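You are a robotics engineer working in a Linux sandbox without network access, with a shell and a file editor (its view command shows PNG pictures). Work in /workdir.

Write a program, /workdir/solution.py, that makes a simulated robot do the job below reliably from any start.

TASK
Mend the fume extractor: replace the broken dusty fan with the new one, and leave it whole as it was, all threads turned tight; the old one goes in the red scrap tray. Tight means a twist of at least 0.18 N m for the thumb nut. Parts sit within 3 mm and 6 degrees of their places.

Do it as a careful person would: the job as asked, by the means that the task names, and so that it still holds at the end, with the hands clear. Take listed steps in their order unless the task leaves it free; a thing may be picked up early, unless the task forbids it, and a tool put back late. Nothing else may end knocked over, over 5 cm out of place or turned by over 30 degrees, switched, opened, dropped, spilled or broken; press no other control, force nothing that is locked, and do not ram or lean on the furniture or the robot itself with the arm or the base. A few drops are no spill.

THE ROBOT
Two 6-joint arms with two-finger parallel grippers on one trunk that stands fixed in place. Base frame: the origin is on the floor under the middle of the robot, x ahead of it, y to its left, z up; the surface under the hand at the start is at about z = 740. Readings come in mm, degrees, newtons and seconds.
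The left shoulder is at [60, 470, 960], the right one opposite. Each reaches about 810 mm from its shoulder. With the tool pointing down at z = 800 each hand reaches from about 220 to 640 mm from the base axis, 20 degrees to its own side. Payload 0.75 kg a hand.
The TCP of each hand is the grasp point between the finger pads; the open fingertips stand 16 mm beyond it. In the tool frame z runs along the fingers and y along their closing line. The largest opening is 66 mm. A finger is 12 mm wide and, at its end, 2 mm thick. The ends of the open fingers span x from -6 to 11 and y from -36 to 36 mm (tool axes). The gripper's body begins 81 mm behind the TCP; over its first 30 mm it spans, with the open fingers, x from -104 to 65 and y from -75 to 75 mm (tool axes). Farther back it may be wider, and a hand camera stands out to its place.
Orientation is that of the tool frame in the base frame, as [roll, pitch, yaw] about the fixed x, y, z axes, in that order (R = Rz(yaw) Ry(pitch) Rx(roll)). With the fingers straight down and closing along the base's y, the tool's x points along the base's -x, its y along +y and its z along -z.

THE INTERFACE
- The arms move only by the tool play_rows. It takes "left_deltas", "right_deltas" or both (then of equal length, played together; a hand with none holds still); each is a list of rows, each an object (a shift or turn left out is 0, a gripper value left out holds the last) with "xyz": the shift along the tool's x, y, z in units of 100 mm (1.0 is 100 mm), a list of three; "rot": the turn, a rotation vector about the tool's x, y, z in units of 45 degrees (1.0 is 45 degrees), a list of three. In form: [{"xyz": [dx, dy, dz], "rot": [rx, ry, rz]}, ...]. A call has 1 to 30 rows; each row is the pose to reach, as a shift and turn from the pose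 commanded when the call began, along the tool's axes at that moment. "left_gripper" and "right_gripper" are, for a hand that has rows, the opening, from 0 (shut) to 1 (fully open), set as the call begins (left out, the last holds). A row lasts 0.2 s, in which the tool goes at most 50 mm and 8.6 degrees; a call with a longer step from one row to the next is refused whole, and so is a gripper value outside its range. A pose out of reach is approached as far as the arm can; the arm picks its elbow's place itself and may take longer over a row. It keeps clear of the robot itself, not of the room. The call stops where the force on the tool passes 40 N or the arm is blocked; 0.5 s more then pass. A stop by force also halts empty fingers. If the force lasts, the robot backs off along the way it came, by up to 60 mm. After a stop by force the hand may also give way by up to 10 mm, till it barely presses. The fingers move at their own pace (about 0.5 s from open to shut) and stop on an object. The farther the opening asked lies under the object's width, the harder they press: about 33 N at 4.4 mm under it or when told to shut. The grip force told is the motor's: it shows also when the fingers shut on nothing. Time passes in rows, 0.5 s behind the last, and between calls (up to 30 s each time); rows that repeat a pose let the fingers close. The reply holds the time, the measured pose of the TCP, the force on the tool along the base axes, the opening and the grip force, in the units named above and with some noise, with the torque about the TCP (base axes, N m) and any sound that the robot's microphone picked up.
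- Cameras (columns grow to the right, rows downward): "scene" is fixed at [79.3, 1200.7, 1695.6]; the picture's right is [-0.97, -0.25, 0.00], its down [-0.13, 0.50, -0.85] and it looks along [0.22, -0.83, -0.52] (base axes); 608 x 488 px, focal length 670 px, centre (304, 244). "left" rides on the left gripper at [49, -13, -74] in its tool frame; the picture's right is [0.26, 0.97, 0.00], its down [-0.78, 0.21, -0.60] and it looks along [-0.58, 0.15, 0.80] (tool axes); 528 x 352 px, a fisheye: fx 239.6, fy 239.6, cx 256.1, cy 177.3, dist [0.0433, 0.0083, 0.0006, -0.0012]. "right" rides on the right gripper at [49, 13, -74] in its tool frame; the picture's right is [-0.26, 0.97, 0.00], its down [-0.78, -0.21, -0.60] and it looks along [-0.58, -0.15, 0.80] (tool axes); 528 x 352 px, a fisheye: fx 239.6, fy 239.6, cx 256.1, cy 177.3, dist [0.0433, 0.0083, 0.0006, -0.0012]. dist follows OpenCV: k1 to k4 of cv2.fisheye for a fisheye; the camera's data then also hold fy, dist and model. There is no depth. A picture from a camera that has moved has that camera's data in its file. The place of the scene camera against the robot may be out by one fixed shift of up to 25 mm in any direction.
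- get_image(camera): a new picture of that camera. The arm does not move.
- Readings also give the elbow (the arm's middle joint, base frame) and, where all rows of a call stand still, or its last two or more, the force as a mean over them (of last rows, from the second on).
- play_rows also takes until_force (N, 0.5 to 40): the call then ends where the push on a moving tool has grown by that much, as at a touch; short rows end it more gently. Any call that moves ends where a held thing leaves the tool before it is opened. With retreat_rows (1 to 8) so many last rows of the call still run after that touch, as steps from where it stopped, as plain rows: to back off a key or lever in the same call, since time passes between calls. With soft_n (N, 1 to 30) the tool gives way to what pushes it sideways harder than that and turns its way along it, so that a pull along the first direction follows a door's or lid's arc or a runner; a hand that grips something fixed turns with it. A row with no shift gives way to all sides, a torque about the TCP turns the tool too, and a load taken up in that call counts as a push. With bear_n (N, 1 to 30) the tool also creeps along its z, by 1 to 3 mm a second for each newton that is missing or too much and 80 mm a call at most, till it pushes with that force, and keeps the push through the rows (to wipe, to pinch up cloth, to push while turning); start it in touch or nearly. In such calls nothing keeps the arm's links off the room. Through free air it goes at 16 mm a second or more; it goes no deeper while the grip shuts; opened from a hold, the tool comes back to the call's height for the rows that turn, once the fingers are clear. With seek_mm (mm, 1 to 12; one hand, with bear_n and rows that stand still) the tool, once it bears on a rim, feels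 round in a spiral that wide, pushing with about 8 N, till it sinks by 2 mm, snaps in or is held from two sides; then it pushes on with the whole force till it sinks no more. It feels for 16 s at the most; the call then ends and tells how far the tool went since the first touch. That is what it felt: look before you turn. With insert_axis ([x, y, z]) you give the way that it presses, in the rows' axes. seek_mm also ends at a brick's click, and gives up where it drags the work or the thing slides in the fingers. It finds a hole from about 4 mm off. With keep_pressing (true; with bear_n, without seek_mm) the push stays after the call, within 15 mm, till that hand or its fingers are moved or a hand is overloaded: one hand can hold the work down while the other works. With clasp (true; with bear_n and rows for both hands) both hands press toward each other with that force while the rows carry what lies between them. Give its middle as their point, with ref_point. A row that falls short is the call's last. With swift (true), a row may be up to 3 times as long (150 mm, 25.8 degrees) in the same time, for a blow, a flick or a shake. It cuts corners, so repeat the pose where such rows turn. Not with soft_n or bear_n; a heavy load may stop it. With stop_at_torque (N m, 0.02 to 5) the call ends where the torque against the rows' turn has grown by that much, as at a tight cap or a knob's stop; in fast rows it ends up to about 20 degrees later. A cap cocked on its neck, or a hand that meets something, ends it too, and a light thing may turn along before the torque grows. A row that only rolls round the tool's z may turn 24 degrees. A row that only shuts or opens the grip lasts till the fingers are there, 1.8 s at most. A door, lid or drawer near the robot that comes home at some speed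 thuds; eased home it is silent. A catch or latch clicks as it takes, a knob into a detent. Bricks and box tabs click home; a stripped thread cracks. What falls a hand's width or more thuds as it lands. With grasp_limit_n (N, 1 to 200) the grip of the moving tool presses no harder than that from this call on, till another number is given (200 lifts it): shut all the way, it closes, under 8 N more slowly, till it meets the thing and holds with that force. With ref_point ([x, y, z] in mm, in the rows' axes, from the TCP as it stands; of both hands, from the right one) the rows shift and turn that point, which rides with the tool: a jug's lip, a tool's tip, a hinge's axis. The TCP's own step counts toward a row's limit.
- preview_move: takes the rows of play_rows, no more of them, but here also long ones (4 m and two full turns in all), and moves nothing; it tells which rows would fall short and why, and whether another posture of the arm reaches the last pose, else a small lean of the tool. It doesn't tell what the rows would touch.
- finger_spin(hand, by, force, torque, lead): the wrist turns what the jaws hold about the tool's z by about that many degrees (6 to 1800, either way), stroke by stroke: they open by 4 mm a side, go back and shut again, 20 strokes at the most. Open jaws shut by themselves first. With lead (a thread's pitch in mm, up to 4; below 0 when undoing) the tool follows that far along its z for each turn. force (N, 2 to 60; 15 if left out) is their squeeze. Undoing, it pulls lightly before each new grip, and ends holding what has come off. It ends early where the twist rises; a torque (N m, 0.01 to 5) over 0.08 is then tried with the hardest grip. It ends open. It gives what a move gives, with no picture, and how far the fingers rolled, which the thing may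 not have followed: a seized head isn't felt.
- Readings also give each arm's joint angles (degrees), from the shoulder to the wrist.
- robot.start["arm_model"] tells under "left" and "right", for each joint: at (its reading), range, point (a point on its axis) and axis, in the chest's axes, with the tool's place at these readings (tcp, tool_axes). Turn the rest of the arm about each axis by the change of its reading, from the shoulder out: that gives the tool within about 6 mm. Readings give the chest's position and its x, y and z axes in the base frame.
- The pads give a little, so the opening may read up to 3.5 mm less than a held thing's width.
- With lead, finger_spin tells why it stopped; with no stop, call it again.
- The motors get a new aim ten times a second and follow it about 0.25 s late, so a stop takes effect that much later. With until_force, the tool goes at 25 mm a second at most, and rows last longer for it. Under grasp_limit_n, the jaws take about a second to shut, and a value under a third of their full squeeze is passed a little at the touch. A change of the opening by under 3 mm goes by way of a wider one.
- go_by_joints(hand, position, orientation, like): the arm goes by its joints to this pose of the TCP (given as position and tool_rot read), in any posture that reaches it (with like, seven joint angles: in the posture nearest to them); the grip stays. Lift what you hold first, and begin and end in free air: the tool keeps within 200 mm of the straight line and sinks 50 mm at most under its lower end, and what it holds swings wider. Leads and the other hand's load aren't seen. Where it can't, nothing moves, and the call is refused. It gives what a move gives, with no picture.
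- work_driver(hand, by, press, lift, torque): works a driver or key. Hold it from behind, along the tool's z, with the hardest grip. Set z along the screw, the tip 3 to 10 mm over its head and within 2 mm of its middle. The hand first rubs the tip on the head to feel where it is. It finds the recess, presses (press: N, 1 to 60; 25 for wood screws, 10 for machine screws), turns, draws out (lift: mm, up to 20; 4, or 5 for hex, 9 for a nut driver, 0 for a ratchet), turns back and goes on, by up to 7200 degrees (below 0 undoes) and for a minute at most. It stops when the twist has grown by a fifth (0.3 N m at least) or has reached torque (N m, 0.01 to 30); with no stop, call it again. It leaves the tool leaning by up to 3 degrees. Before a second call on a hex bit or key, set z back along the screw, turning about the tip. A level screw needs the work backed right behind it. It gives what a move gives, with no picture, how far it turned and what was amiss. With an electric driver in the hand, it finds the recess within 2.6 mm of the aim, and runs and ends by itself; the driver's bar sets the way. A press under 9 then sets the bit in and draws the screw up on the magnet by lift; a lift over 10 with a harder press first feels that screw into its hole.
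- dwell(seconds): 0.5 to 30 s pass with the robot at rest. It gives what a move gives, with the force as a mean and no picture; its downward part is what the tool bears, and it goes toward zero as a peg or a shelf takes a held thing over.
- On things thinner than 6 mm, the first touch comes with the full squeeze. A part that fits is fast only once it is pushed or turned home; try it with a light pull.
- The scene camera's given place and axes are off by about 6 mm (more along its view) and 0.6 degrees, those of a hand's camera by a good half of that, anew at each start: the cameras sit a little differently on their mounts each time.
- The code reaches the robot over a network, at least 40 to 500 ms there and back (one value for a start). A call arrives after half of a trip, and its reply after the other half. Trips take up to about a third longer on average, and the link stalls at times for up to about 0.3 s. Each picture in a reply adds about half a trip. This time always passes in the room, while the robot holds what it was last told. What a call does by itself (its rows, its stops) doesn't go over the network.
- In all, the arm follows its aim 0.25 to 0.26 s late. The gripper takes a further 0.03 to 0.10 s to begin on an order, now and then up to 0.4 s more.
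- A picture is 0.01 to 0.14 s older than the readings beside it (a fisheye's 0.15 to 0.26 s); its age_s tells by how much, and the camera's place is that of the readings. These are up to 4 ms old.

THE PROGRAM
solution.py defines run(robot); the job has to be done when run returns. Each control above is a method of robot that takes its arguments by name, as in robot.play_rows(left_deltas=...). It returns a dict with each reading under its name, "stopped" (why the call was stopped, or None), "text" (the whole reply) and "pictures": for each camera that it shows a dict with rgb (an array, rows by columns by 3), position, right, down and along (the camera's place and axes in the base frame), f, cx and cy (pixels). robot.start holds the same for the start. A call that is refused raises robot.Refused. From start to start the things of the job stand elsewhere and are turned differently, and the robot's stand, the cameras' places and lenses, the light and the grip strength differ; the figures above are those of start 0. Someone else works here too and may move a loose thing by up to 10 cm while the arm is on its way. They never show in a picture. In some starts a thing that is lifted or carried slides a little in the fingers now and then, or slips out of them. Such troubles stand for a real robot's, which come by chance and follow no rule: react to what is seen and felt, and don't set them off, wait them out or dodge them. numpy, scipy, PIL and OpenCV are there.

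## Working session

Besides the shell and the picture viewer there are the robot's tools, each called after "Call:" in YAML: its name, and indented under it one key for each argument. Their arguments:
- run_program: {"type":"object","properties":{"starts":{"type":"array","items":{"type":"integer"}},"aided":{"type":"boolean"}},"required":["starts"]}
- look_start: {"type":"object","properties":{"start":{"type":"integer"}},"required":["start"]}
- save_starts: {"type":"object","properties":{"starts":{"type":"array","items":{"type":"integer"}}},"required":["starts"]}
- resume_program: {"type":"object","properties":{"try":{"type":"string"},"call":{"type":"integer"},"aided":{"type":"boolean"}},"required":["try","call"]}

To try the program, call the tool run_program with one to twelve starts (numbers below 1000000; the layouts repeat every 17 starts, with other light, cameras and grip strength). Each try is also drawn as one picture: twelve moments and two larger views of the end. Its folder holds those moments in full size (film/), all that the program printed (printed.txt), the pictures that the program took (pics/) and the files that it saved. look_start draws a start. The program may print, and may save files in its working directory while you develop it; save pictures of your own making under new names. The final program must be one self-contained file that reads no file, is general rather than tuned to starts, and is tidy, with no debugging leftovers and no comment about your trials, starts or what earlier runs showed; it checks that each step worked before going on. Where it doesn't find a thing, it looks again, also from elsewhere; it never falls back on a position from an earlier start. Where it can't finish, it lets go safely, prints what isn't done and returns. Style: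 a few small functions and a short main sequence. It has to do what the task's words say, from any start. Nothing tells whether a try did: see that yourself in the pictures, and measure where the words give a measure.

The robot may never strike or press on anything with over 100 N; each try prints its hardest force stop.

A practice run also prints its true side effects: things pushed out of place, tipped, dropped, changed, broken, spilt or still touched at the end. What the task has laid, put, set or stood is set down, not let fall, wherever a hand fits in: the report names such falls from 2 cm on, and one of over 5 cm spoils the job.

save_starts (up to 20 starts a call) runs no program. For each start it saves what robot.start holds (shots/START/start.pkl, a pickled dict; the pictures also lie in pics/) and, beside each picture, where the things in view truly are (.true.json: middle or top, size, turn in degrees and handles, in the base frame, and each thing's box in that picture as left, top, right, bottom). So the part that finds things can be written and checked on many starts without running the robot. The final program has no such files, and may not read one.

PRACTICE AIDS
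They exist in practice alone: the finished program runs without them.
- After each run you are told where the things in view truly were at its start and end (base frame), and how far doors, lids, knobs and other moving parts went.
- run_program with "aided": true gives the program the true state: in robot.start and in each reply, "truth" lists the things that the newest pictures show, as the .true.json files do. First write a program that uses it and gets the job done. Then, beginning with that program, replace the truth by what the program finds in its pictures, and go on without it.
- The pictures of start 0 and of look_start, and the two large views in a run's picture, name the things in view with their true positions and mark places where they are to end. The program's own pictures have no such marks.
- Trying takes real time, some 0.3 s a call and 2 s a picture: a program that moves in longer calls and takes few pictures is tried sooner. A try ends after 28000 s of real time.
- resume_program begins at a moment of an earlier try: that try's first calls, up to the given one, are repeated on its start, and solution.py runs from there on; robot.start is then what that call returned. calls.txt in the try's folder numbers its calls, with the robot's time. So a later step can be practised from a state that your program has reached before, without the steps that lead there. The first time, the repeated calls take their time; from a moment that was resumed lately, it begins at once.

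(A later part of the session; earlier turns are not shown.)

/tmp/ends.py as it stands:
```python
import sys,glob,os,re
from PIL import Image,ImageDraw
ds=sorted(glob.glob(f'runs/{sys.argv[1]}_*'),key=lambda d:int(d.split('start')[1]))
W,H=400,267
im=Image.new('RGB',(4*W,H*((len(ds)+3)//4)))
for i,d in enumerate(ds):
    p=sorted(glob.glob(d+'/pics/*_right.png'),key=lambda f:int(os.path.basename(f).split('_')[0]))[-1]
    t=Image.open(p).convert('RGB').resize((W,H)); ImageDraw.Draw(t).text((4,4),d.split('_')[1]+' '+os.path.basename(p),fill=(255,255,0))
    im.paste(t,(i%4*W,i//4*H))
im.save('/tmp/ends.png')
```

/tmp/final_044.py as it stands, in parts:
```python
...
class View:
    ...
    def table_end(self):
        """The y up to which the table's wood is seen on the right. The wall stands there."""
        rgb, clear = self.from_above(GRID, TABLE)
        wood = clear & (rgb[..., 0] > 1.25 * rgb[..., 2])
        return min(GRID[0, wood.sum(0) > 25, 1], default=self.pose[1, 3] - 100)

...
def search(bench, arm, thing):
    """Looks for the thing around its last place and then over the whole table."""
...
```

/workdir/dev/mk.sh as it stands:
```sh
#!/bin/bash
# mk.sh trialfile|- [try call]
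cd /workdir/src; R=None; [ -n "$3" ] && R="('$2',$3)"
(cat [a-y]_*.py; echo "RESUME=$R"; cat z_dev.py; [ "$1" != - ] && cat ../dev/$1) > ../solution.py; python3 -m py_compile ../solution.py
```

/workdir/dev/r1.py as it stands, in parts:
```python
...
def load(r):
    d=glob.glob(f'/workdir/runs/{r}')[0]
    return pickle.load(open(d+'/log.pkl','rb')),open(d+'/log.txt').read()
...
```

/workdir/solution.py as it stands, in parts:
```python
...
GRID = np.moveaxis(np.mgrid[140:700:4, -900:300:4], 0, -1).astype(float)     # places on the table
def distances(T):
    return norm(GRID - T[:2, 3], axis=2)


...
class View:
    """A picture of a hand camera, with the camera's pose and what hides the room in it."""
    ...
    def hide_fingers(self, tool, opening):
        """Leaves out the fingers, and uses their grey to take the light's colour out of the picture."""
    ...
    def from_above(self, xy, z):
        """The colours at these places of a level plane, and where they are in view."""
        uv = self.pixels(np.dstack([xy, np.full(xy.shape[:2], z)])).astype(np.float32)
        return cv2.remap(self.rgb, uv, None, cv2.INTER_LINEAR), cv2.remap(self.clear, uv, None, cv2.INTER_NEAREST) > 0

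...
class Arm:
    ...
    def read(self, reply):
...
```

Call:
run_program:
  starts: [182,183,184,185,186,187,188,189,190,191,192,193]

```text
start 182: the program ran to its end; ended at 1396 s after 902 calls; force stops 0; side effects: none; picture: runs/044_start182/film.png
truly, at the start (base frame, mm): extractor housing middle [404.0, -114.0, 789.0], turned -81.0 degrees; new fan middle [461.0, -306.0, 758.0], turned 113.0 degrees; carbon filter middle [404.0, -114.0, 805.0], turned -81.0 degrees; extractor grille middle [404.0, -114.0, 828.0], turned -81.0 degrees; thumb nut middle [394.0, -52.0, 829.0], turned -81.0 degrees; thumb nut middle [414.0, -175.0, 829.0], turned -81.0 degrees; scrap top [406.0, 99.0, 744.0], turned -96.0 degrees; red scrap tray middle [406.0, 99.0, 755.0], turned -96.0 degrees; green plug middle [434.0, 346.0, 746.0], turned -90.0 degrees
truly, at the end (base frame, mm): extractor housing middle [402.0, -114.0, 789.0], turned -80.0 degrees; carbon filter middle [403.0, -114.0, 805.0], turned -80.0 degrees; extractor grille middle [403.0, -113.0, 828.0], turned -80.0 degrees; thumb nut middle [391.0, -53.0, 829.0], turned -87.0 degrees; thumb nut middle [413.0, -175.0, 829.0], turned -105.0 degrees; broken dusty fan middle [411.0, 98.0, 762.0], turned -6.0 degrees; scrap top [406.0, 99.0, 744.0], turned -96.0 degrees; green plug middle [434.0, 346.0, 746.0], turned -90.0 degrees
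A thumb nut is tight, at 0.27 N m.
A thumb nut is tight, at 0.37 N m.
The extractor is mended.

start 183: the program ran to its end; ended at 1262 s after 828 calls; force stops 0; side effects: none; picture: runs/044_start183/film.png
truly, at the start (base frame, mm): extractor housing middle [365.0, -137.0, 789.0], turned -68.0 degrees; new fan middle [488.0, -399.0, 758.0], turned -41.0 degrees; carbon filter middle [365.0, -137.0, 805.0], turned -68.0 degrees; extractor grille middle [365.0, -137.0, 828.0], turned -68.0 degrees; thumb nut middle [341.0, -79.0, 829.0], turned -68.0 degrees; thumb nut middle [388.0, -194.0, 829.0], turned -68.0 degrees; scrap top [456.0, 78.0, 744.0], turned -120.0 degrees; red scrap tray middle [456.0, 78.0, 755.0], turned -120.0 degrees; green plug middle [484.0, 396.0, 746.0], turned -90.0 degrees
truly, at the end (base frame, mm): extractor housing middle [362.0, -137.0, 789.0], turned -67.0 degrees; carbon filter middle [363.0, -137.0, 805.0], turned -67.0 degrees; extractor grille middle [362.0, -138.0, 828.0], turned -67.0 degrees; thumb nut middle [338.0, -80.0, 829.0], turned -88.0 degrees; thumb nut middle [386.0, -194.0, 829.0], turned -104.0 degrees; broken dusty fan middle [457.0, 77.0, 762.0], turned -30.0 degrees; scrap top [456.0, 78.0, 744.0], turned -120.0 degrees; green plug middle [484.0, 396.0, 746.0], turned -90.0 degrees; yellow plug middle [484.0, 510.0, 746.0], turned -90.0 degrees
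A thumb nut is tight, at 0.36 N m.
A thumb nut is tight, at 0.33 N m.
The extractor is mended.

start 184: the program ran to its end; ended at 1341 s after 897 calls; force stops 0; side effects: none; picture: runs/044_start184/film.png
truly, at the start (base frame, mm): extractor housing middle [500.0, -86.0, 789.0], turned -92.0 degrees; new fan middle [397.0, -340.0, 758.0], turned 73.0 degrees; carbon filter middle [500.0, -86.0, 805.0], turned -92.0 degrees; extractor grille middle [500.0, -86.0, 828.0], turned -92.0 degrees; thumb nut middle [502.0, -24.0, 829.0], turned -92.0 degrees; thumb nut middle [498.0, -148.0, 829.0], turned -92.0 degrees; scrap top [493.0, 142.0, 744.0], turned -91.0 degrees; red scrap tray middle [493.0, 142.0, 755.0], turned -91.0 degrees; green plug middle [384.0, 396.0, 746.0], turned -90.0 degrees; leaflet middle [700.0, -110.0, 873.0], turned -83.0 degrees
truly, at the end (base frame, mm): extractor housing middle [495.0, -88.0, 789.0], turned -93.0 degrees; carbon filter middle [496.0, -88.0, 805.0], turned -93.0 degrees; extractor grille middle [495.0, -87.0, 828.0], turned -93.0 degrees; thumb nut middle [499.0, -26.0, 829.0], turned -132.0 degrees; thumb nut middle [492.0, -150.0, 829.0], turned -146.0 degrees; broken dusty fan middle [492.0, 141.0, 762.0], turned -1.0 degrees; scrap top [493.0, 142.0, 744.0], turned -91.0 degrees; green plug middle [384.0, 396.0, 746.0], turned -90.0 degrees; yellow plug middle [384.0, 510.0, 746.0], turned -90.0 degrees
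Setback: the new fan is not where it was.
A thumb nut is tight, at 0.38 N m.
A thumb nut is tight, at 0.39 N m.
The extractor is mended.

start 185: the program ran to its end; ended at 1240 s after 829 calls; force stops 0; side effects: none; picture: runs/044_start185/film.png
truly, at the start (base frame, mm): extractor housing middle [457.0, -225.0, 789.0], turned -79.0 degrees; new fan middle [406.0, -412.0, 758.0], turned -25.0 degrees; carbon filter middle [457.0, -225.0, 805.0], turned -79.0 degrees; extractor grille middle [457.0, -225.0, 828.0], turned -79.0 degrees; thumb nut middle [445.0, -164.0, 829.0], turned -79.0 degrees; thumb nut middle [468.0, -286.0, 829.0], turned -79.0 degrees; scrap top [455.0, 125.0, 744.0], turned -73.0 degrees; red scrap tray middle [455.0, 125.0, 755.0], turned -73.0 degrees; green plug middle [484.0, 346.0, 746.0], turned -90.0 degrees; leaflet middle [690.0, -277.0, 873.0], turned -90.0 degrees
truly, at the end (base frame, mm): extractor housing middle [454.0, -224.0, 789.0], turned -78.0 degrees; carbon filter middle [454.0, -224.0, 805.0], turned -78.0 degrees; extractor grille middle [455.0, -224.0, 828.0], turned -78.0 degrees; thumb nut middle [442.0, -164.0, 829.0], turned -108.0 degrees; broken dusty fan middle [456.0, 125.0, 762.0], turned -73.0 degrees; scrap top [455.0, 125.0, 744.0], turned -73.0 degrees; yellow plug middle [484.0, 460.0, 746.0], turned -90.0 degrees; green plug middle [484.0, 346.0, 746.0], turned -90.0 degrees
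Setback: the filter is not where it was.
A thumb nut is tight, at 0.38 N m.
A thumb nut is tight, at 0.27 N m.
The extractor is mended.

start 186: the program ran to its end; ended at 1191 s after 746 calls; force stops 0; side effects: none; picture: runs/044_start186/film.png
truly, at the start (base frame, mm): extractor housing middle [320.0, -270.0, 789.0], turned -48.0 degrees; new fan middle [400.0, -507.0, 758.0], turned -71.0 degrees; carbon filter middle [320.0, -270.0, 805.0], turned -48.0 degrees; extractor grille middle [320.0, -270.0, 828.0], turned -48.0 degrees; thumb nut middle [278.0, -224.0, 829.0], turned -48.0 degrees; thumb nut middle [361.0, -316.0, 829.0], turned -48.0 degrees; scrap top [318.0, -29.0, 744.0], turned 57.0 degrees; red scrap tray middle [318.0, -29.0, 755.0], turned 57.0 degrees; leaflet middle [623.0, -130.0, 873.0], turned -97.0 degrees; green plug middle [334.0, 296.0, 746.0], turned -90.0 degrees
truly, at the end (base frame, mm): extractor housing middle [316.0, -273.0, 789.0], turned -48.0 degrees; new fan middle [316.0, -273.0, 772.0], turned -47.0 degrees; carbon filter middle [316.0, -272.0, 805.0], turned -48.0 degrees; extractor grille middle [315.0, -273.0, 828.0], turned -48.0 degrees; thumb nut middle [274.0, -227.0, 829.0], turned -97.0 degrees; thumb nut middle [357.0, -319.0, 829.0], turned -73.0 degrees; broken dusty fan middle [319.0, -29.0, 762.0], turned -33.0 degrees; scrap top [318.0, -29.0, 744.0], turned 57.0 degrees; yellow plug middle [334.0, 410.0, 746.0], turned -90.0 degrees; green plug middle [334.0, 296.0, 746.0], turned -90.0 degrees; wiring chart middle [644.0, 590.0, 906.0], turned -90.0 degrees
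A thumb nut is tight, at 0.30 N m.
A thumb nut is tight, at 0.27 N m.
The extractor is mended.

start 187: the program ran to its end; ended at 1258 s after 792 calls; force stops 0; side effects: none; picture: runs/044_start187/film.png
truly, at the start (base frame, mm): extractor housing middle [449.0, -167.0, 789.0], turned -81.0 degrees; new fan middle [275.0, -235.0, 758.0], turned 161.0 degrees; carbon filter middle [449.0, -167.0, 805.0], turned -81.0 degrees; extractor grille middle [449.0, -167.0, 828.0], turned -81.0 degrees; thumb nut middle [439.0, -105.0, 829.0], turned -81.0 degrees; thumb nut middle [458.0, -228.0, 829.0], turned -81.0 degrees; scrap top [375.0, 46.0, 744.0], turned -95.0 degrees; red scrap tray middle [375.0, 46.0, 755.0], turned -95.0 degrees; safety goggles middle [730.0, -567.0, 777.0], turned -105.0 degrees; leaflet middle [657.0, -20.0, 873.0], turned -97.0 degrees
truly, at the end (base frame, mm): extractor housing middle [445.0, -168.0, 789.0], turned -82.0 degrees; new fan middle [446.0, -167.0, 772.0], turned -172.0 degrees; carbon filter middle [446.0, -168.0, 805.0], turned -82.0 degrees; extractor grille middle [446.0, -167.0, 828.0], turned -82.0 degrees; thumb nut middle [436.0, -106.0, 829.0], turned -98.0 degrees; thumb nut middle [454.0, -229.0, 829.0], turned -116.0 degrees; broken dusty fan middle [371.0, 51.0, 762.0], turned -97.0 degrees; scrap top [375.0, 47.0, 744.0], turned -95.0 degrees; green plug middle [384.0, 396.0, 746.0], turned -90.0 degrees; yellow plug middle [384.0, 510.0, 746.0], turned -90.0 degrees
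A thumb nut is tight, at 0.38 N m.
Setback: the thumb nut slipped out of the fingers.
A thumb nut is tight, at 0.40 N m.
The extractor is mended.

start 188: the program ran to its end; ended at 1434 s after 815 calls; force stops 0; side effects: none; picture: runs/044_start188/film.png
truly, at the start (base frame, mm): extractor housing middle [323.0, -176.0, 789.0], turned -64.0 degrees; new fan middle [471.0, -381.0, 758.0], turned 13.0 degrees; carbon filter middle [323.0, -176.0, 805.0], turned -64.0 degrees; extractor grille middle [323.0, -176.0, 828.0], turned -64.0 degrees; thumb nut middle [296.0, -120.0, 829.0], turned -64.0 degrees; thumb nut middle [350.0, -232.0, 829.0], turned -64.0 degrees; scrap top [408.0, 173.0, 744.0], turned -68.0 degrees; red scrap tray middle [408.0, 173.0, 755.0], turned -68.0 degrees; leaflet middle [643.0, -118.0, 873.0], turned -90.0 degrees
truly, at the end (base frame, mm): extractor housing middle [321.0, -176.0, 789.0], turned -64.0 degrees; carbon filter middle [321.0, -175.0, 805.0], turned -64.0 degrees; extractor grille middle [322.0, -176.0, 828.0], turned -65.0 degrees; thumb nut middle [295.0, -120.0, 829.0], turned -89.0 degrees; thumb nut middle [348.0, -232.0, 829.0], turned -101.0 degrees; broken dusty fan middle [408.0, 173.0, 762.0], turned -68.0 degrees; scrap top [408.0, 173.0, 744.0], turned -68.0 degrees; red scrap tray middle [408.0, 173.0, 755.0], turned -68.0 degrees
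A thumb nut is tight, at 0.32 N m.
A thumb nut is tight, at 0.34 N m.
The extractor is mended.

start 189: the program ran to its end; ended at 1229 s after 816 calls; force stops 0; side effects: none; picture: runs/044_start189/film.png
truly, at the start (base frame, mm): extractor housing middle [565.0, -243.0, 789.0], turned -95.0 degrees; new fan middle [379.0, -409.0, 758.0], turned 162.0 degrees; extractor grille middle [565.0, -243.0, 828.0], turned -95.0 degrees; thumb nut middle [570.0, -181.0, 829.0], turned -95.0 degrees; thumb nut middle [560.0, -305.0, 829.0], turned -95.0 degrees; scrap top [482.0, -3.0, 744.0], turned -85.0 degrees; red scrap tray middle [482.0, -3.0, 755.0], turned -85.0 degrees; green plug middle [484.0, 346.0, 746.0], turned -90.0 degrees
truly, at the end (base frame, mm): extractor housing middle [559.0, -247.0, 789.0], turned -97.0 degrees; new fan middle [560.0, -246.0, 772.0], turned 173.0 degrees; extractor grille middle [559.0, -247.0, 828.0], turned -97.0 degrees; thumb nut middle [567.0, -185.0, 829.0], turned -124.0 degrees; thumb nut middle [552.0, -308.0, 829.0], turned -137.0 degrees; broken dusty fan middle [483.0, -3.0, 762.0], turned -84.0 degrees; scrap top [483.0, -3.0, 744.0], turned -85.0 degrees; yellow plug middle [484.0, 460.0, 746.0], turned -90.0 degrees; green plug middle [484.0, 346.0, 746.0], turned -90.0 degrees
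Setback: the new fan is not where it was.
A thumb nut is tight, at 0.45 N m.
A thumb nut is tight, at 0.43 N m.
The extractor is mended.

start 190: the program ran to its end; ended at 1199 s after 764 calls; force stops 0; side effects: none; picture: runs/044_start190/film.png
truly, at the start (base frame, mm): extractor housing middle [294.0, -76.0, 789.0], turned -36.0 degrees; new fan middle [495.0, -61.0, 758.0], turned 90.0 degrees; carbon filter middle [294.0, -76.0, 805.0], turned -36.0 degrees; extractor grille middle [294.0, -76.0, 828.0], turned -36.0 degrees; thumb nut middle [244.0, -39.0, 829.0], turned -36.0 degrees; thumb nut middle [344.0, -113.0, 829.0], turned -36.0 degrees; scrap top [489.0, 250.0, 744.0], turned -70.0 degrees; red scrap tray middle [489.0, 250.0, 755.0], turned -70.0 degrees; leaflet middle [713.0, 46.0, 873.0], turned -88.0 degrees
truly, at the end (base frame, mm): extractor housing middle [294.0, -77.0, 789.0], turned -37.0 degrees; new fan middle [295.0, -77.0, 772.0], turned 144.0 degrees; carbon filter middle [295.0, -77.0, 805.0], turned -36.0 degrees; extractor grille middle [295.0, -78.0, 828.0], turned -36.0 degrees; thumb nut middle [245.0, -40.0, 829.0], turned -43.0 degrees; thumb nut middle [344.0, -114.0, 829.0], turned -63.0 degrees; broken dusty fan middle [489.0, 249.0, 762.0], turned 20.0 degrees; scrap top [489.0, 250.0, 744.0], turned -70.0 degrees; green plug middle [384.0, 496.0, 746.0], turned -90.0 degrees; yellow plug middle [384.0, 610.0, 746.0], turned -90.0 degrees; red scrap tray middle [489.0, 250.0, 755.0], turned -70.0 degrees
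A thumb nut is tight, at 0.46 N m.
A thumb nut is tight, at 0.44 N m.
The extractor is mended.

start 191: the program ran to its end; ended at 1329 s after 859 calls; force stops 0; side effects: none; picture: runs/044_start191/film.png
truly, at the start (base frame, mm): extractor housing middle [354.0, -84.0, 789.0], turned -167.0 degrees; new fan middle [431.0, -341.0, 758.0], turned -123.0 degrees; carbon filter middle [354.0, -84.0, 805.0], turned -167.0 degrees; extractor grille middle [354.0, -84.0, 828.0], turned -167.0 degrees; thumb nut middle [415.0, -70.0, 829.0], turned -167.0 degrees; thumb nut middle [294.0, -98.0, 829.0], turned -167.0 degrees; scrap top [329.0, 158.0, 744.0], turned -93.0 degrees; red scrap tray middle [329.0, 158.0, 755.0], turned -93.0 degrees; leaflet middle [675.0, 59.0, 873.0], turned -78.0 degrees
truly, at the end (base frame, mm): extractor housing middle [352.0, -86.0, 789.0], turned -168.0 degrees; carbon filter middle [352.0, -85.0, 805.0], turned -168.0 degrees; extractor grille middle [352.0, -85.0, 828.0], turned -168.0 degrees; thumb nut middle [412.0, -73.0, 829.0], turned 156.0 degrees; thumb nut middle [291.0, -98.0, 829.0], turned 120.0 degrees; broken dusty fan middle [325.0, 155.0, 762.0], turned 178.0 degrees; scrap top [329.0, 157.0, 744.0], turned -93.0 degrees; green plug middle [384.0, 496.0, 746.0], turned -90.0 degrees; yellow plug middle [384.0, 610.0, 746.0], turned -90.0 degrees; red scrap tray middle [329.0, 157.0, 755.0], turned -93.0 degrees
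Setback: the fingers missed the thumb nut.
A thumb nut is tight, at 0.39 N m.
A thumb nut is tight, at 0.42 N m.
The extractor is mended.

start 192: the program ran to its end; ended at 1296 s after 817 calls; force stops 0; side effects: none; picture: runs/044_start192/film.png
truly, at the start (base frame, mm): extractor housing middle [439.0, -120.0, 789.0], turned -66.0 degrees; new fan middle [412.0, -284.0, 758.0], turned -67.0 degrees; carbon filter middle [439.0, -120.0, 805.0], turned -66.0 degrees; extractor grille middle [439.0, -120.0, 828.0], turned -66.0 degrees; thumb nut middle [414.0, -63.0, 829.0], turned -66.0 degrees; thumb nut middle [465.0, -177.0, 829.0], turned -66.0 degrees; scrap top [384.0, 115.0, 744.0], turned -106.0 degrees; red scrap tray middle [384.0, 115.0, 755.0], turned -106.0 degrees; green plug middle [434.0, 346.0, 746.0], turned -90.0 degrees
truly, at the end (base frame, mm): extractor housing middle [435.0, -122.0, 789.0], turned -67.0 degrees; new fan middle [435.0, -122.0, 772.0], turned -67.0 degrees; carbon filter middle [435.0, -121.0, 805.0], turned -67.0 degrees; extractor grille middle [435.0, -121.0, 828.0], turned -67.0 degrees; thumb nut middle [410.0, -65.0, 829.0], turned -98.0 degrees; thumb nut middle [459.0, -179.0, 829.0], turned -90.0 degrees; broken dusty fan middle [388.0, 118.0, 762.0], turned -15.0 degrees; scrap top [384.0, 115.0, 744.0], turned -106.0 degrees; green plug middle [434.0, 346.0, 746.0], turned -90.0 degrees
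A thumb nut is tight, at 0.38 N m.
A thumb nut is tight, at 0.34 N m.
The extractor is mended.

start 193: the program ran to its end; ended at 1341 s after 879 calls; force stops 0; side effects: none; picture: runs/044_start193/film.png
truly, at the start (base frame, mm): extractor housing middle [297.0, -221.0, 789.0], turned -96.0 degrees; new fan middle [259.0, -406.0, 758.0], turned -165.0 degrees; carbon filter middle [297.0, -221.0, 805.0], turned -96.0 degrees; extractor grille middle [297.0, -221.0, 828.0], turned -96.0 degrees; thumb nut middle [303.0, -159.0, 829.0], turned -96.0 degrees; thumb nut middle [291.0, -282.0, 829.0], turned -96.0 degrees; scrap top [326.0, 75.0, 744.0], turned -71.0 degrees; red scrap tray middle [326.0, 75.0, 755.0], turned -71.0 degrees; leaflet middle [600.0, -263.0, 873.0], turned -85.0 degrees; green plug middle [384.0, 346.0, 746.0], turned -90.0 degrees
truly, at the end (base frame, mm): extractor housing middle [295.0, -223.0, 789.0], turned -97.0 degrees; new fan middle [295.0, -223.0, 772.0], turned -97.0 degrees; carbon filter middle [295.0, -223.0, 805.0], turned -97.0 degrees; extractor grille middle [295.0, -222.0, 828.0], turned -97.0 degrees; thumb nut middle [302.0, -161.0, 829.0], turned -122.0 degrees; thumb nut middle [287.0, -284.0, 829.0], turned -42.0 degrees; broken dusty fan middle [327.0, 77.0, 762.0], turned -71.0 degrees; scrap top [326.0, 75.0, 744.0], turned -71.0 degrees; yellow plug middle [384.0, 460.0, 746.0], turned -90.0 degrees; green plug middle [384.0, 346.0, 746.0], turned -90.0 degrees; leaflet middle [600.0, -263.0, 873.0], turned -85.0 degrees
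Setback: there is no room for the thumb nut.
Setback: there is no room for the thumb nut.
Setback: there is no room for the thumb nut.
A thumb nut is tight, at 0.42 N m.
A thumb nut is tight, at 0.39 N m.
The extractor is mended.
```

```bash
cd /workdir; cmp solution.py runs/044_start193/solution.py && echo same; cp solution.py /tmp/final_044.py; rm -rf /tmp/src_044; cp -r src /tmp/src_044; python3 /tmp/ends.py 044; ls runs/044_start193/film
```

```text
same
00_0s.png
01_52s.png
02_92s.png
03_150s.png
04_214s.png
05_336s.png
06_465s.png
07_676s.png
08_792s.png
09_982s.png
10_1146s.png
11_1341s.png
```

View /workdir/runs/044_start193/film.png

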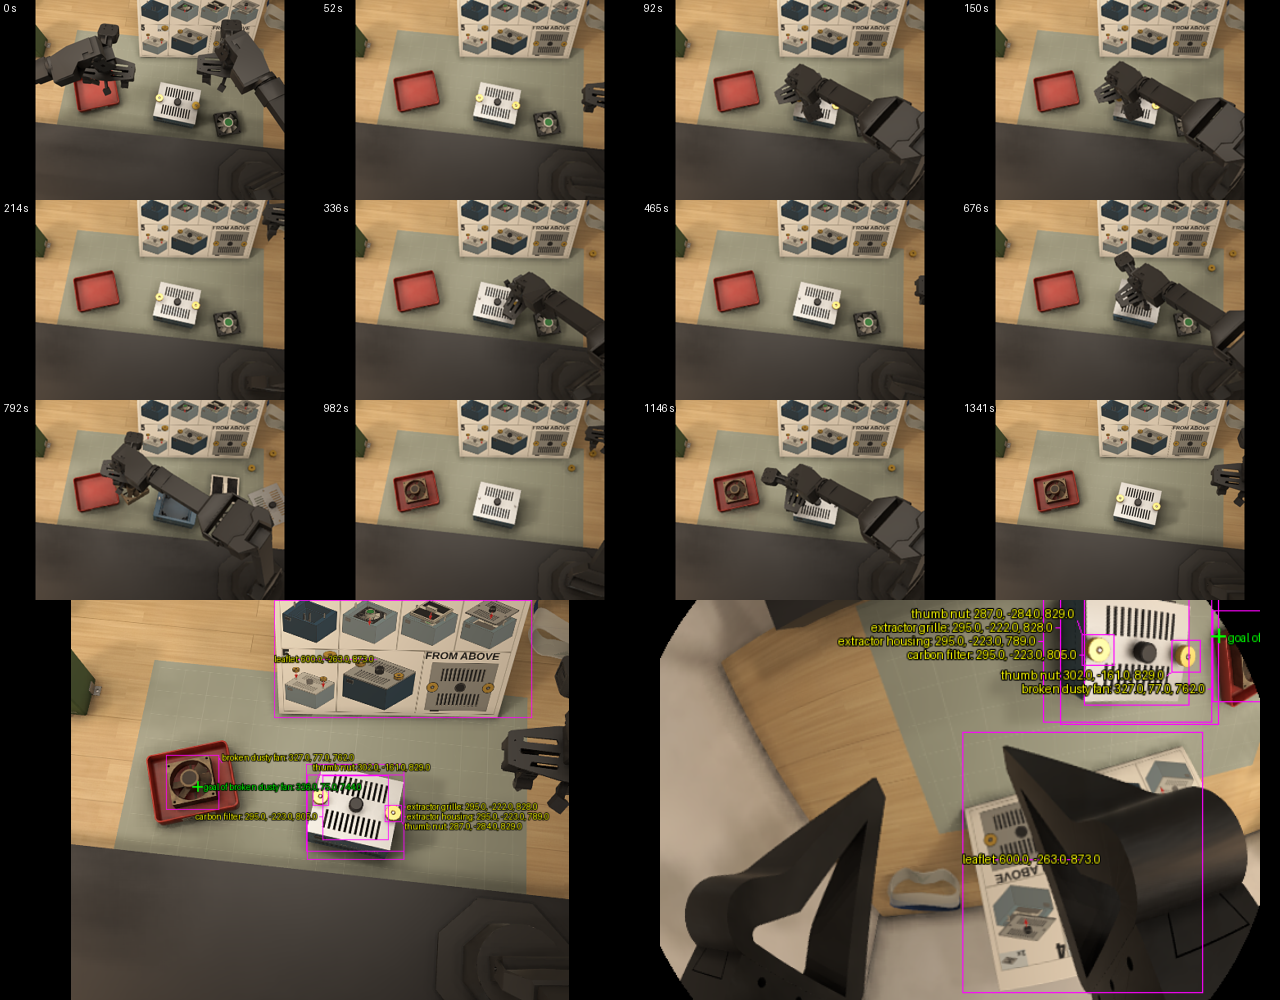

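View /workdir/runs/044_start185/film.png

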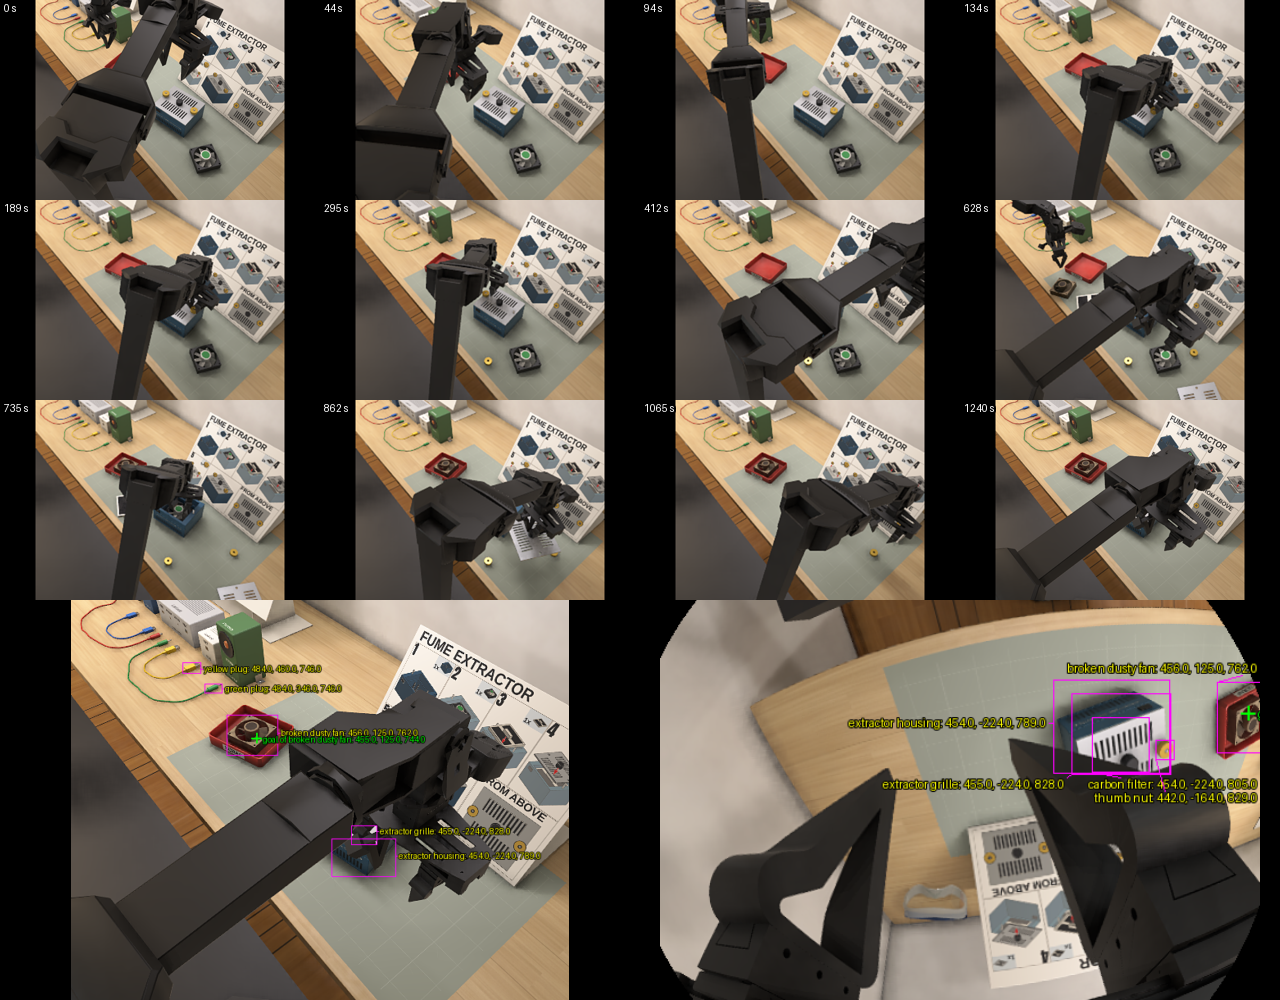

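View /tmp/ends.png

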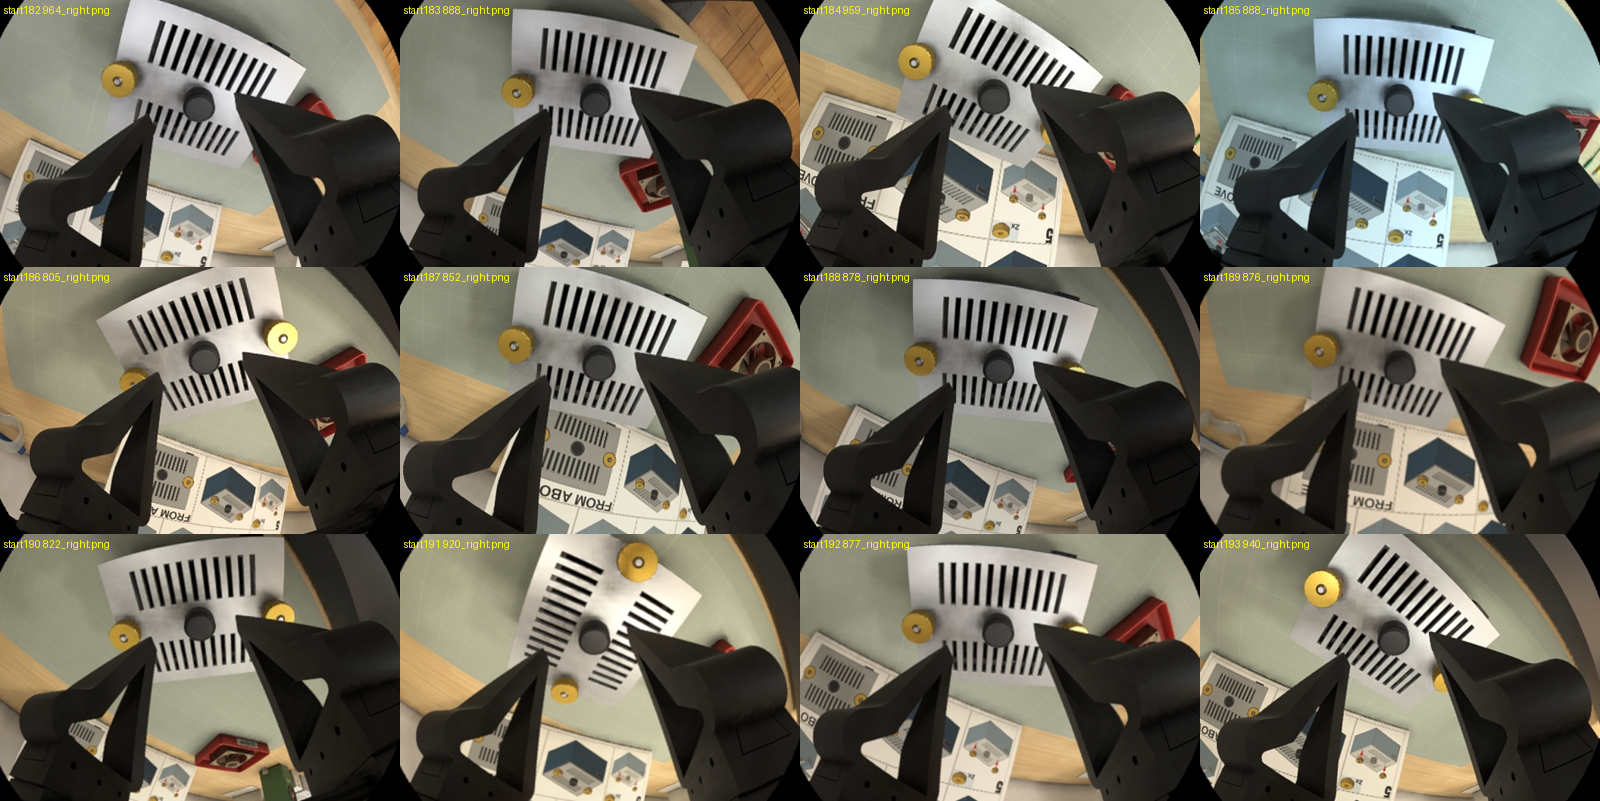

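```bash
cd /workdir; cat > dev/t24.py <<'E'
ROOMS=[]
_scan=scan_room
def scan_room(bench,arm,lookouts):
    room=_scan(bench,arm,lookouts)
    ROOMS.append(dict(call=COUNT[0],room=room,housing=bench.housing.pose,shoulder=arm.shoulder,wall=arm.wall,table=bench.table,nuts=[n.pose for n in bench.nuts],fitted=(bench.grille.fitted,bench.filter.fitted)))
    pickle.dump(ROOMS,open('rooms.pkl','wb'))
    return room
E
dev/mk.sh t24.py
```

```text
(no output)
```

Call:
run_program:
  starts: [193,191]
  aided: true

```text
start 193: the program ran to its end; ended at 790 s after 508 calls; force stops 0; side effects: none; picture: runs/045_start193/film.png
truly, at the start (base frame, mm): extractor housing middle [297.0, -221.0, 789.0], turned -96.0 degrees; new fan middle [259.0, -406.0, 758.0], turned -165.0 degrees; carbon filter middle [297.0, -221.0, 805.0], turned -96.0 degrees; extractor grille middle [297.0, -221.0, 828.0], turned -96.0 degrees; thumb nut middle [303.0, -159.0, 829.0], turned -96.0 degrees; thumb nut middle [291.0, -282.0, 829.0], turned -96.0 degrees; scrap top [326.0, 75.0, 744.0], turned -71.0 degrees; red scrap tray middle [326.0, 75.0, 755.0], turned -71.0 degrees; leaflet middle [600.0, -263.0, 873.0], turned -85.0 degrees; green plug middle [384.0, 346.0, 746.0], turned -90.0 degrees
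truly, at the end (base frame, mm): extractor housing middle [298.0, -222.0, 789.0], turned -95.0 degrees; new fan middle [259.0, -406.0, 758.0], turned -165.0 degrees; carbon filter middle [299.0, -222.0, 805.0], turned -95.0 degrees; extractor grille middle [299.0, -222.0, 828.0], turned -95.0 degrees; thumb nut middle [556.0, -570.0, 747.0], turned -151.0 degrees; thumb nut middle [292.0, -284.0, 835.0], turned -178.0 degrees; scrap top [326.0, 75.0, 744.0], turned -71.0 degrees; yellow plug middle [384.0, 460.0, 746.0], turned -90.0 degrees; green plug middle [384.0, 346.0, 746.0], turned -90.0 degrees; safety goggles middle [730.0, -617.0, 777.0], turned -105.0 degrees; leaflet middle [600.0, -263.0, 873.0], turned -85.0 degrees
Setback: there is no room for the thumb nut.
Setback: there is no room for the thumb nut.
Setback: there is no room for the thumb nut.
Setback: there is no room for the thumb nut.
Setback: there is no room for the thumb nut.
Setback: there is no room for the thumb nut.
Could not take off a thumb nut: there is no room for the thumb nut. Not done: take off a thumb nut; take off the grille; take off the filter; put the old fan in the tray; fit the new fan; fit the filter; fit the grille; fit a thumb nut; tighten a thumb nut; fit a thumb nut; tighten a thumb nut; leave the extractor in its place; draw the hand back.

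start 191: the program ran to its end; ended at 1231 s after 799 calls; force stops 0; side effects: none; picture: runs/045_start191/film.png
truly, at the start (base frame, mm): extractor housing middle [354.0, -84.0, 789.0], turned -167.0 degrees; new fan middle [431.0, -341.0, 758.0], turned -123.0 degrees; carbon filter middle [354.0, -84.0, 805.0], turned -167.0 degrees; extractor grille middle [354.0, -84.0, 828.0], turned -167.0 degrees; thumb nut middle [415.0, -70.0, 829.0], turned -167.0 degrees; thumb nut middle [294.0, -98.0, 829.0], turned -167.0 degrees; scrap top [329.0, 158.0, 744.0], turned -93.0 degrees; red scrap tray middle [329.0, 158.0, 755.0], turned -93.0 degrees; leaflet middle [675.0, 59.0, 873.0], turned -78.0 degrees
truly, at the end (base frame, mm): extractor housing middle [353.0, -86.0, 789.0], turned -167.0 degrees; carbon filter middle [354.0, -86.0, 805.0], turned -167.0 degrees; extractor grille middle [354.0, -85.0, 828.0], turned -168.0 degrees; thumb nut middle [414.0, -72.0, 829.0], turned 155.0 degrees; thumb nut middle [293.0, -99.0, 829.0], turned 123.0 degrees; broken dusty fan middle [324.0, 158.0, 762.0], turned 178.0 degrees; scrap top [329.0, 158.0, 744.0], turned -93.0 degrees; green plug middle [384.0, 496.0, 746.0], turned -90.0 degrees; yellow plug middle [384.0, 610.0, 746.0], turned -90.0 degrees; red scrap tray middle [329.0, 158.0, 755.0], turned -93.0 degrees
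A thumb nut is tight, at 0.35 N m.
A thumb nut is tight, at 0.42 N m.
The extractor is mended.
```

```bash
cd /workdir; cp /tmp/final_044.py solution.py; grep -v '>>' runs/045_start193/log.txt | grep -n 'wall\|plan\|TROUBLE\|STEP\|stroke' | cut -c1-140 | tail -40; cat > /tmp/rooms.py <<'E'
import sys,pickle,numpy as np,cv2
ns={}; exec(open('/tmp/final_044.py').read(),ns); globals().update(ns)
R=pickle.load(open(f'runs/{sys.argv[1]}/rooms.pkl','rb'))
P=pickle.load(open(f'runs/{sys.argv[1]}/log.pkl','rb'))
tiles=[]
for r in R[:3]:
    room=r['room']; out,off=distances(r['shoulder']),distances(r['housing'])
    fine=(out>215)&(out<520)&(off>195)&(GRID[...,1]>r['wall']+115)
    pics=[p for p in P if p['call']<=r['call']][-5:]
    acc=[]
    for p in pics:
        v=View(p['pic'],p['pic']['T']); v.hide_fingers(p['pose'],p['width'])
        rgb,clear=v.from_above(GRID,r['table']); acc.append(np.where(clear[...,None],rgb,np.nan))
    top=np.nan_to_num(np.nanmedian(acc,0)).clip(0,255).astype(np.uint8)
    im=cv2.applyColorMap(np.uint8(np.clip(room*2,0,255)),cv2.COLORMAP_JET)[...,::-1].copy()
    im[~fine]//=2
    print(r['call'],r['wall'],[None if n is None else n[:2,3].round() for n in r['nuts']],room[fine].max(),(room[fine]>36).sum())
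    tiles.append(np.hstack([top[::-1,::-1],im[::-1,::-1]]))
cv2.imwrite('/tmp/a.png',cv2.resize(np.vstack(tiles),None,fx=2.4,fy=2.4,interpolation=cv2.INTER_NEAREST)[...,::-1])
E
python3 /tmp/rooms.py 045_start193 2>&1 | grep -v Warn
```

```text
3:[0] STEP find the parts
4:[4] wall -680.00
29:[62] STEP take off a thumb nut
33:[77] stroke 0.88 -0.01 None [ 286.86 -154.38  843.13] [ 0.13 -0.1  -0.19  0.11  0.06 -0.8 ]
36:[85] stroke 1.75 0.04 None [ 286.88 -154.59  843.83] [-0.18 -0.17  0.08 -0.01  0.1  -1.  ]
39:[93] stroke 2.63 -0.00 None [ 286.64 -154.84  845.12] [-0.01 -0.14  0.05 -0.12 -0.03 -0.66]
42:[101] stroke 3.50 -0.02 None [ 286.44 -154.93  846.74] [-0.05 -0.01 -0.04 -0.07 -0.08 -0.71]
45:[109] stroke 4.38 -0.00 None [ 287.71 -154.19  847.21] [ 0.08 -0.08  0.02  0.02  0.11 -0.73]
48:[117] stroke 5.25 0.03 None [ 286.9  -154.43  848.25] [ 0.03 -0.04  0.05  0.03 -0.06 -0.54]
51:[125] stroke 6.13 -0.01 None [ 287.98 -153.9   848.34] [ 0.04 -0.18  0.14  0.16  0.07 -0.99]
54:[135] stroke 7.00 0.01 None [ 287.92 -153.3   853.17] [ 0.11 -1.67 -0.59  0.02 -0.13 -0.48]
56:[157] plan thumb nut 597 0 roll -0.29 -10.99 [ 544.   -564.    755.62] yaw 30.0 tilt 0.0
63:[176] STEP take off a thumb nut
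67:[191] stroke 0.88 0.03 None [ 275.78 -278.51  844.65] [-0.13 -1.4  -0.14 -0.13  0.21 -0.58]
70:[201] stroke 1.75 -0.00 None [ 276.23 -277.93  842.82] [ 0.07 -0.24  0.14  0.27  0.31 -0.65]
73:[210] stroke 2.63 -0.05 None [ 276.31 -278.04  845.59] [ 0.08 -0.04 -0.43  0.15 -0.28 -0.61]
76:[218] stroke 3.50 -0.01 None [ 276.92 -278.17  845.64] [ 0.02  0.06 -0.03  0.29  0.12 -0.53]
79:[226] stroke 4.38 -0.01 None [ 277.71 -277.93  847.09] [ 0.09  0.12  0.03  0.28  0.15 -0.6 ]
82:[234] stroke 5.26 -0.02 None [ 276.33 -278.51  847.02] [-0.1  -0.02  0.03  0.06 -0.04 -0.97]
85:[242] stroke 6.13 0.04 None [ 278.   -278.74  848.49] [ 0.03 -0.01  0.01  0.24  0.16 -0.87]
88:[252] stroke 7.01 -0.03 None [ 278.92 -278.7   851.21] [ 0.04 -1.39 -0.66 -0.09  0.03 -0.25]
90:[273] TROUBLE there is no room for the thumb nut
94:[290] stroke 6.88 0.01 None [ 278.19 -278.64  848.39] [ 0.16 -0.05 -0.05  0.11  0.05 -0.65]
97:[298] stroke 7.75 -0.01 None [ 278.75 -278.57  849.12] [ 0.05  0.09 -0.08  0.08  0.16 -0.16]
99:[319] TROUBLE there is no room for the thumb nut
103:[337] stroke 6.88 0.03 None [ 279.29 -278.96  850.21] [ 0.26 -1.35 -0.26  0.09  0.18 -0.43]
106:[345] stroke 7.75 0.04 None [ 279.   -279.2   848.88] [-0.14 -0.07  0.08  0.28  0.1  -1.13]
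108:[366] TROUBLE there is no room for the thumb nut
112:[383] stroke 6.88 -0.00 None [ 278.65 -279.3   848.87] [ 0.1   0.05  0.02 -0.01 -0.05 -0.87]
115:[391] stroke 7.75 -0.05 None [ 278.79 -279.79  848.86] [-0.04  0.01  0.01  0.03 -0.07 -0.93]
117:[412] TROUBLE there is no room for the thumb nut
121:[430] stroke 6.88 -0.04 None [ 279.09 -279.69  848.98] [ 0.12  0.01 -0.04  0.11  0.05 -0.57]
124:[439] stroke 7.75 -0.05 None [ 278.01 -280.62  850.25] [-0.15 -1.42 -0.18  0.08  0.27 -0.61]
126:[460] TROUBLE there is no room for the thumb nut
130:[477] stroke 6.88 0.00 None [ 278.94 -280.11  848.42] [ 0.14 -0.18  0.21  0.17 -0.14  0.02]
133:[485] stroke 7.75 0.01 None [ 278.02 -280.28  849.04] [ 0.13  0.15 -0.07  0.06  0.1  -0.51]
135:[506] TROUBLE there is no room for the thumb nut
  top=np.nan_to_num(np.nanmedian(acc,0)).clip(0,255).astype(np.uint8)
156 -680.0 [array([ 288., -154.]), None] 146.2883758544922 2246
273 -680.0 [array([ 545., -562.]), array([ 278., -279.])] 133.8454013844149 2051
319 -680.0 [array([ 545., -562.]), array([ 278., -280.])] 134.22637939453125 2041
```

View /tmp/a.png

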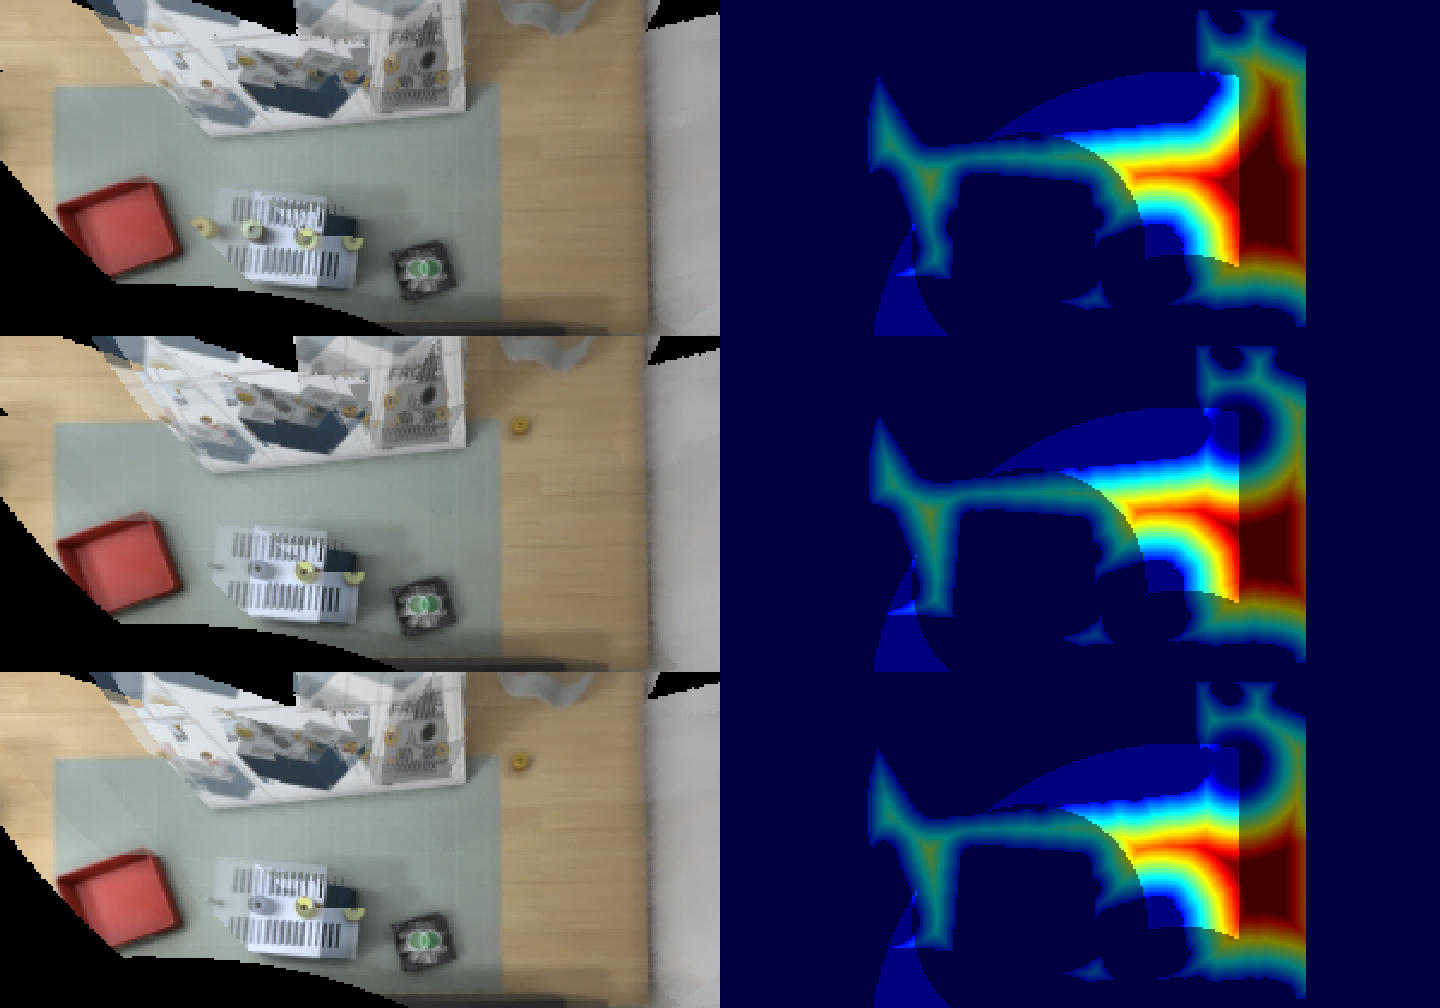

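```bash
cd /workdir; cat > /tmp/walls.py <<'E'
import sys,pickle,numpy as np,cv2,glob,re
ns={}; exec(open('/tmp/final_044.py').read(),ns); globals().update(ns)
rows=[]
for d in sorted(glob.glob('runs/042_*')+glob.glob('runs/038_*')+glob.glob('runs/045_*')+glob.glob('runs/034_*')):
    try: P=pickle.load(open(d+'/log.pkl','rb'))
    except Exception: continue
    log=open(d+'/log.txt').read(); wall=float(re.search(r'wall (\S+)',log)[1])
    c=int(re.search(r'\[(\d+)\] plan thumb nut',log)[1])
    pics=[p for p in P if p['call']<=c][-5:]
    ends=[]
    for p in [P[0]]+pics:
        v=View(p['pic'],p['pic']['T']); v.hide_fingers(p['pose'],p['width']); ends.append(int(v.table_end()))
    s=int(d.split('start')[1]); rows.append((s%17,s,wall,ends))
for r in sorted(rows): print(r)
E
python3 /tmp/walls.py
```

```text
Traceback (most recent call last):
  File "/tmp/walls.py", line 8, in <module>
    c=int(re.search(r'\[(\d+)\] plan thumb nut',log)[1])
          ~~~~~~~~~~~~~~~~~~~~~~~~~~~~~~~~~~~~~~~~~~^^^
TypeError: 'NoneType' object is not subscriptable
```

```bash
cd /workdir; sed -i "s/^    c=int(re.search/    if 'plan thumb nut' not in log: continue\n    c=int(re.search/" /tmp/walls.py; python3 /tmp/walls.py
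```

```text
(0, 85, -780.0, [-780, -732, -732, -736, -736, -740])
(0, 85, -780.0, [-780, -728, -732, -736, -736, -740])
(0, 102, -776.0, [-776, -724, -728, -736, -736, -744])
(1, 86, -708.0, [-708, -732, -732, -736, -736, -740])
(1, 103, -704.0, [-704, -732, -732, -732, -732, -736])
(2, 87, -848.0, [-848, -776, -776, -784, -780, -788])
(2, 104, -852.0, [-852, -776, -776, -784, -780, -788])
(3, 88, -608.0, [-608, -640, -636, -640, -640, -640])
(3, 105, -604.0, [-604, -632, -632, -640, -640, -640])
(4, 89, -660.0, [-660, -632, -632, -640, -640, -644])
(4, 106, -660.0, [-660, -632, -632, -640, -640, -644])
(4, 191, -656.0, [-656, -632, -632, -636, -640, -640])
(5, 90, -764.0, [-764, -776, -776, -784, -784, -788])
(6, 74, -684.0, [-684, -776, -772, -780, -784, -784])
(6, 91, -684.0, [-684, -780, -772, -780, -780, -784])
(6, 193, -680.0, [-680, -776, -772, -780, -780, -784])
(7, 75, -804.0, [-804, -776, -780, -784, -788, -792])
(7, 92, -808.0, [-808, -780, -780, -788, -788, -792])
(8, 76, -800.0, [-800, -776, -776, -780, -780, -788])
(8, 76, -796.0, [-796, -784, -784, -784, -784, -792])
(8, 93, -796.0, [-796, -776, -776, -780, -780, -788])
(9, 77, -676.0, [-676, -680, -680, -684, -684, -688])
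(9, 94, -680.0, [-680, -684, -684, -684, -684, -688])
(10, 78, -752.0, [-752, -792, -784, -784, -784, -784])
(10, 95, -748.0, [-748, -784, -780, -780, -784, -788])
(11, 62, -764.0, [-764, -788, -788, -784, -784, -788])
(11, 96, -764.0, [-764, -788, -784, -784, -784, -788])
(12, 80, -752.0, [-752, -780, -780, -788, -788, -792])
(12, 97, -760.0, [-760, -784, -784, -788, -788, -792])
(13, 81, -744.0, [-744, -728, -728, -736, -736, -740])
(13, 98, -748.0, [-748, -736, -736, -736, -736, -740])
(14, 82, -724.0, [-724, -736, -732, -732, -732, -736])
(14, 99, -724.0, [-724, -736, -732, -732, -732, -740])
(15, 83, -772.0, [-772, -780, -780, -784, -784, -788])
(15, 100, -776.0, [-776, -776, -776, -784, -784, -788])
(16, 84, -840.0, [-840, -824, -828, -832, -836, -836])
(16, 101, -840.0, [-840, -832, -832, -832, -836, -836])
```

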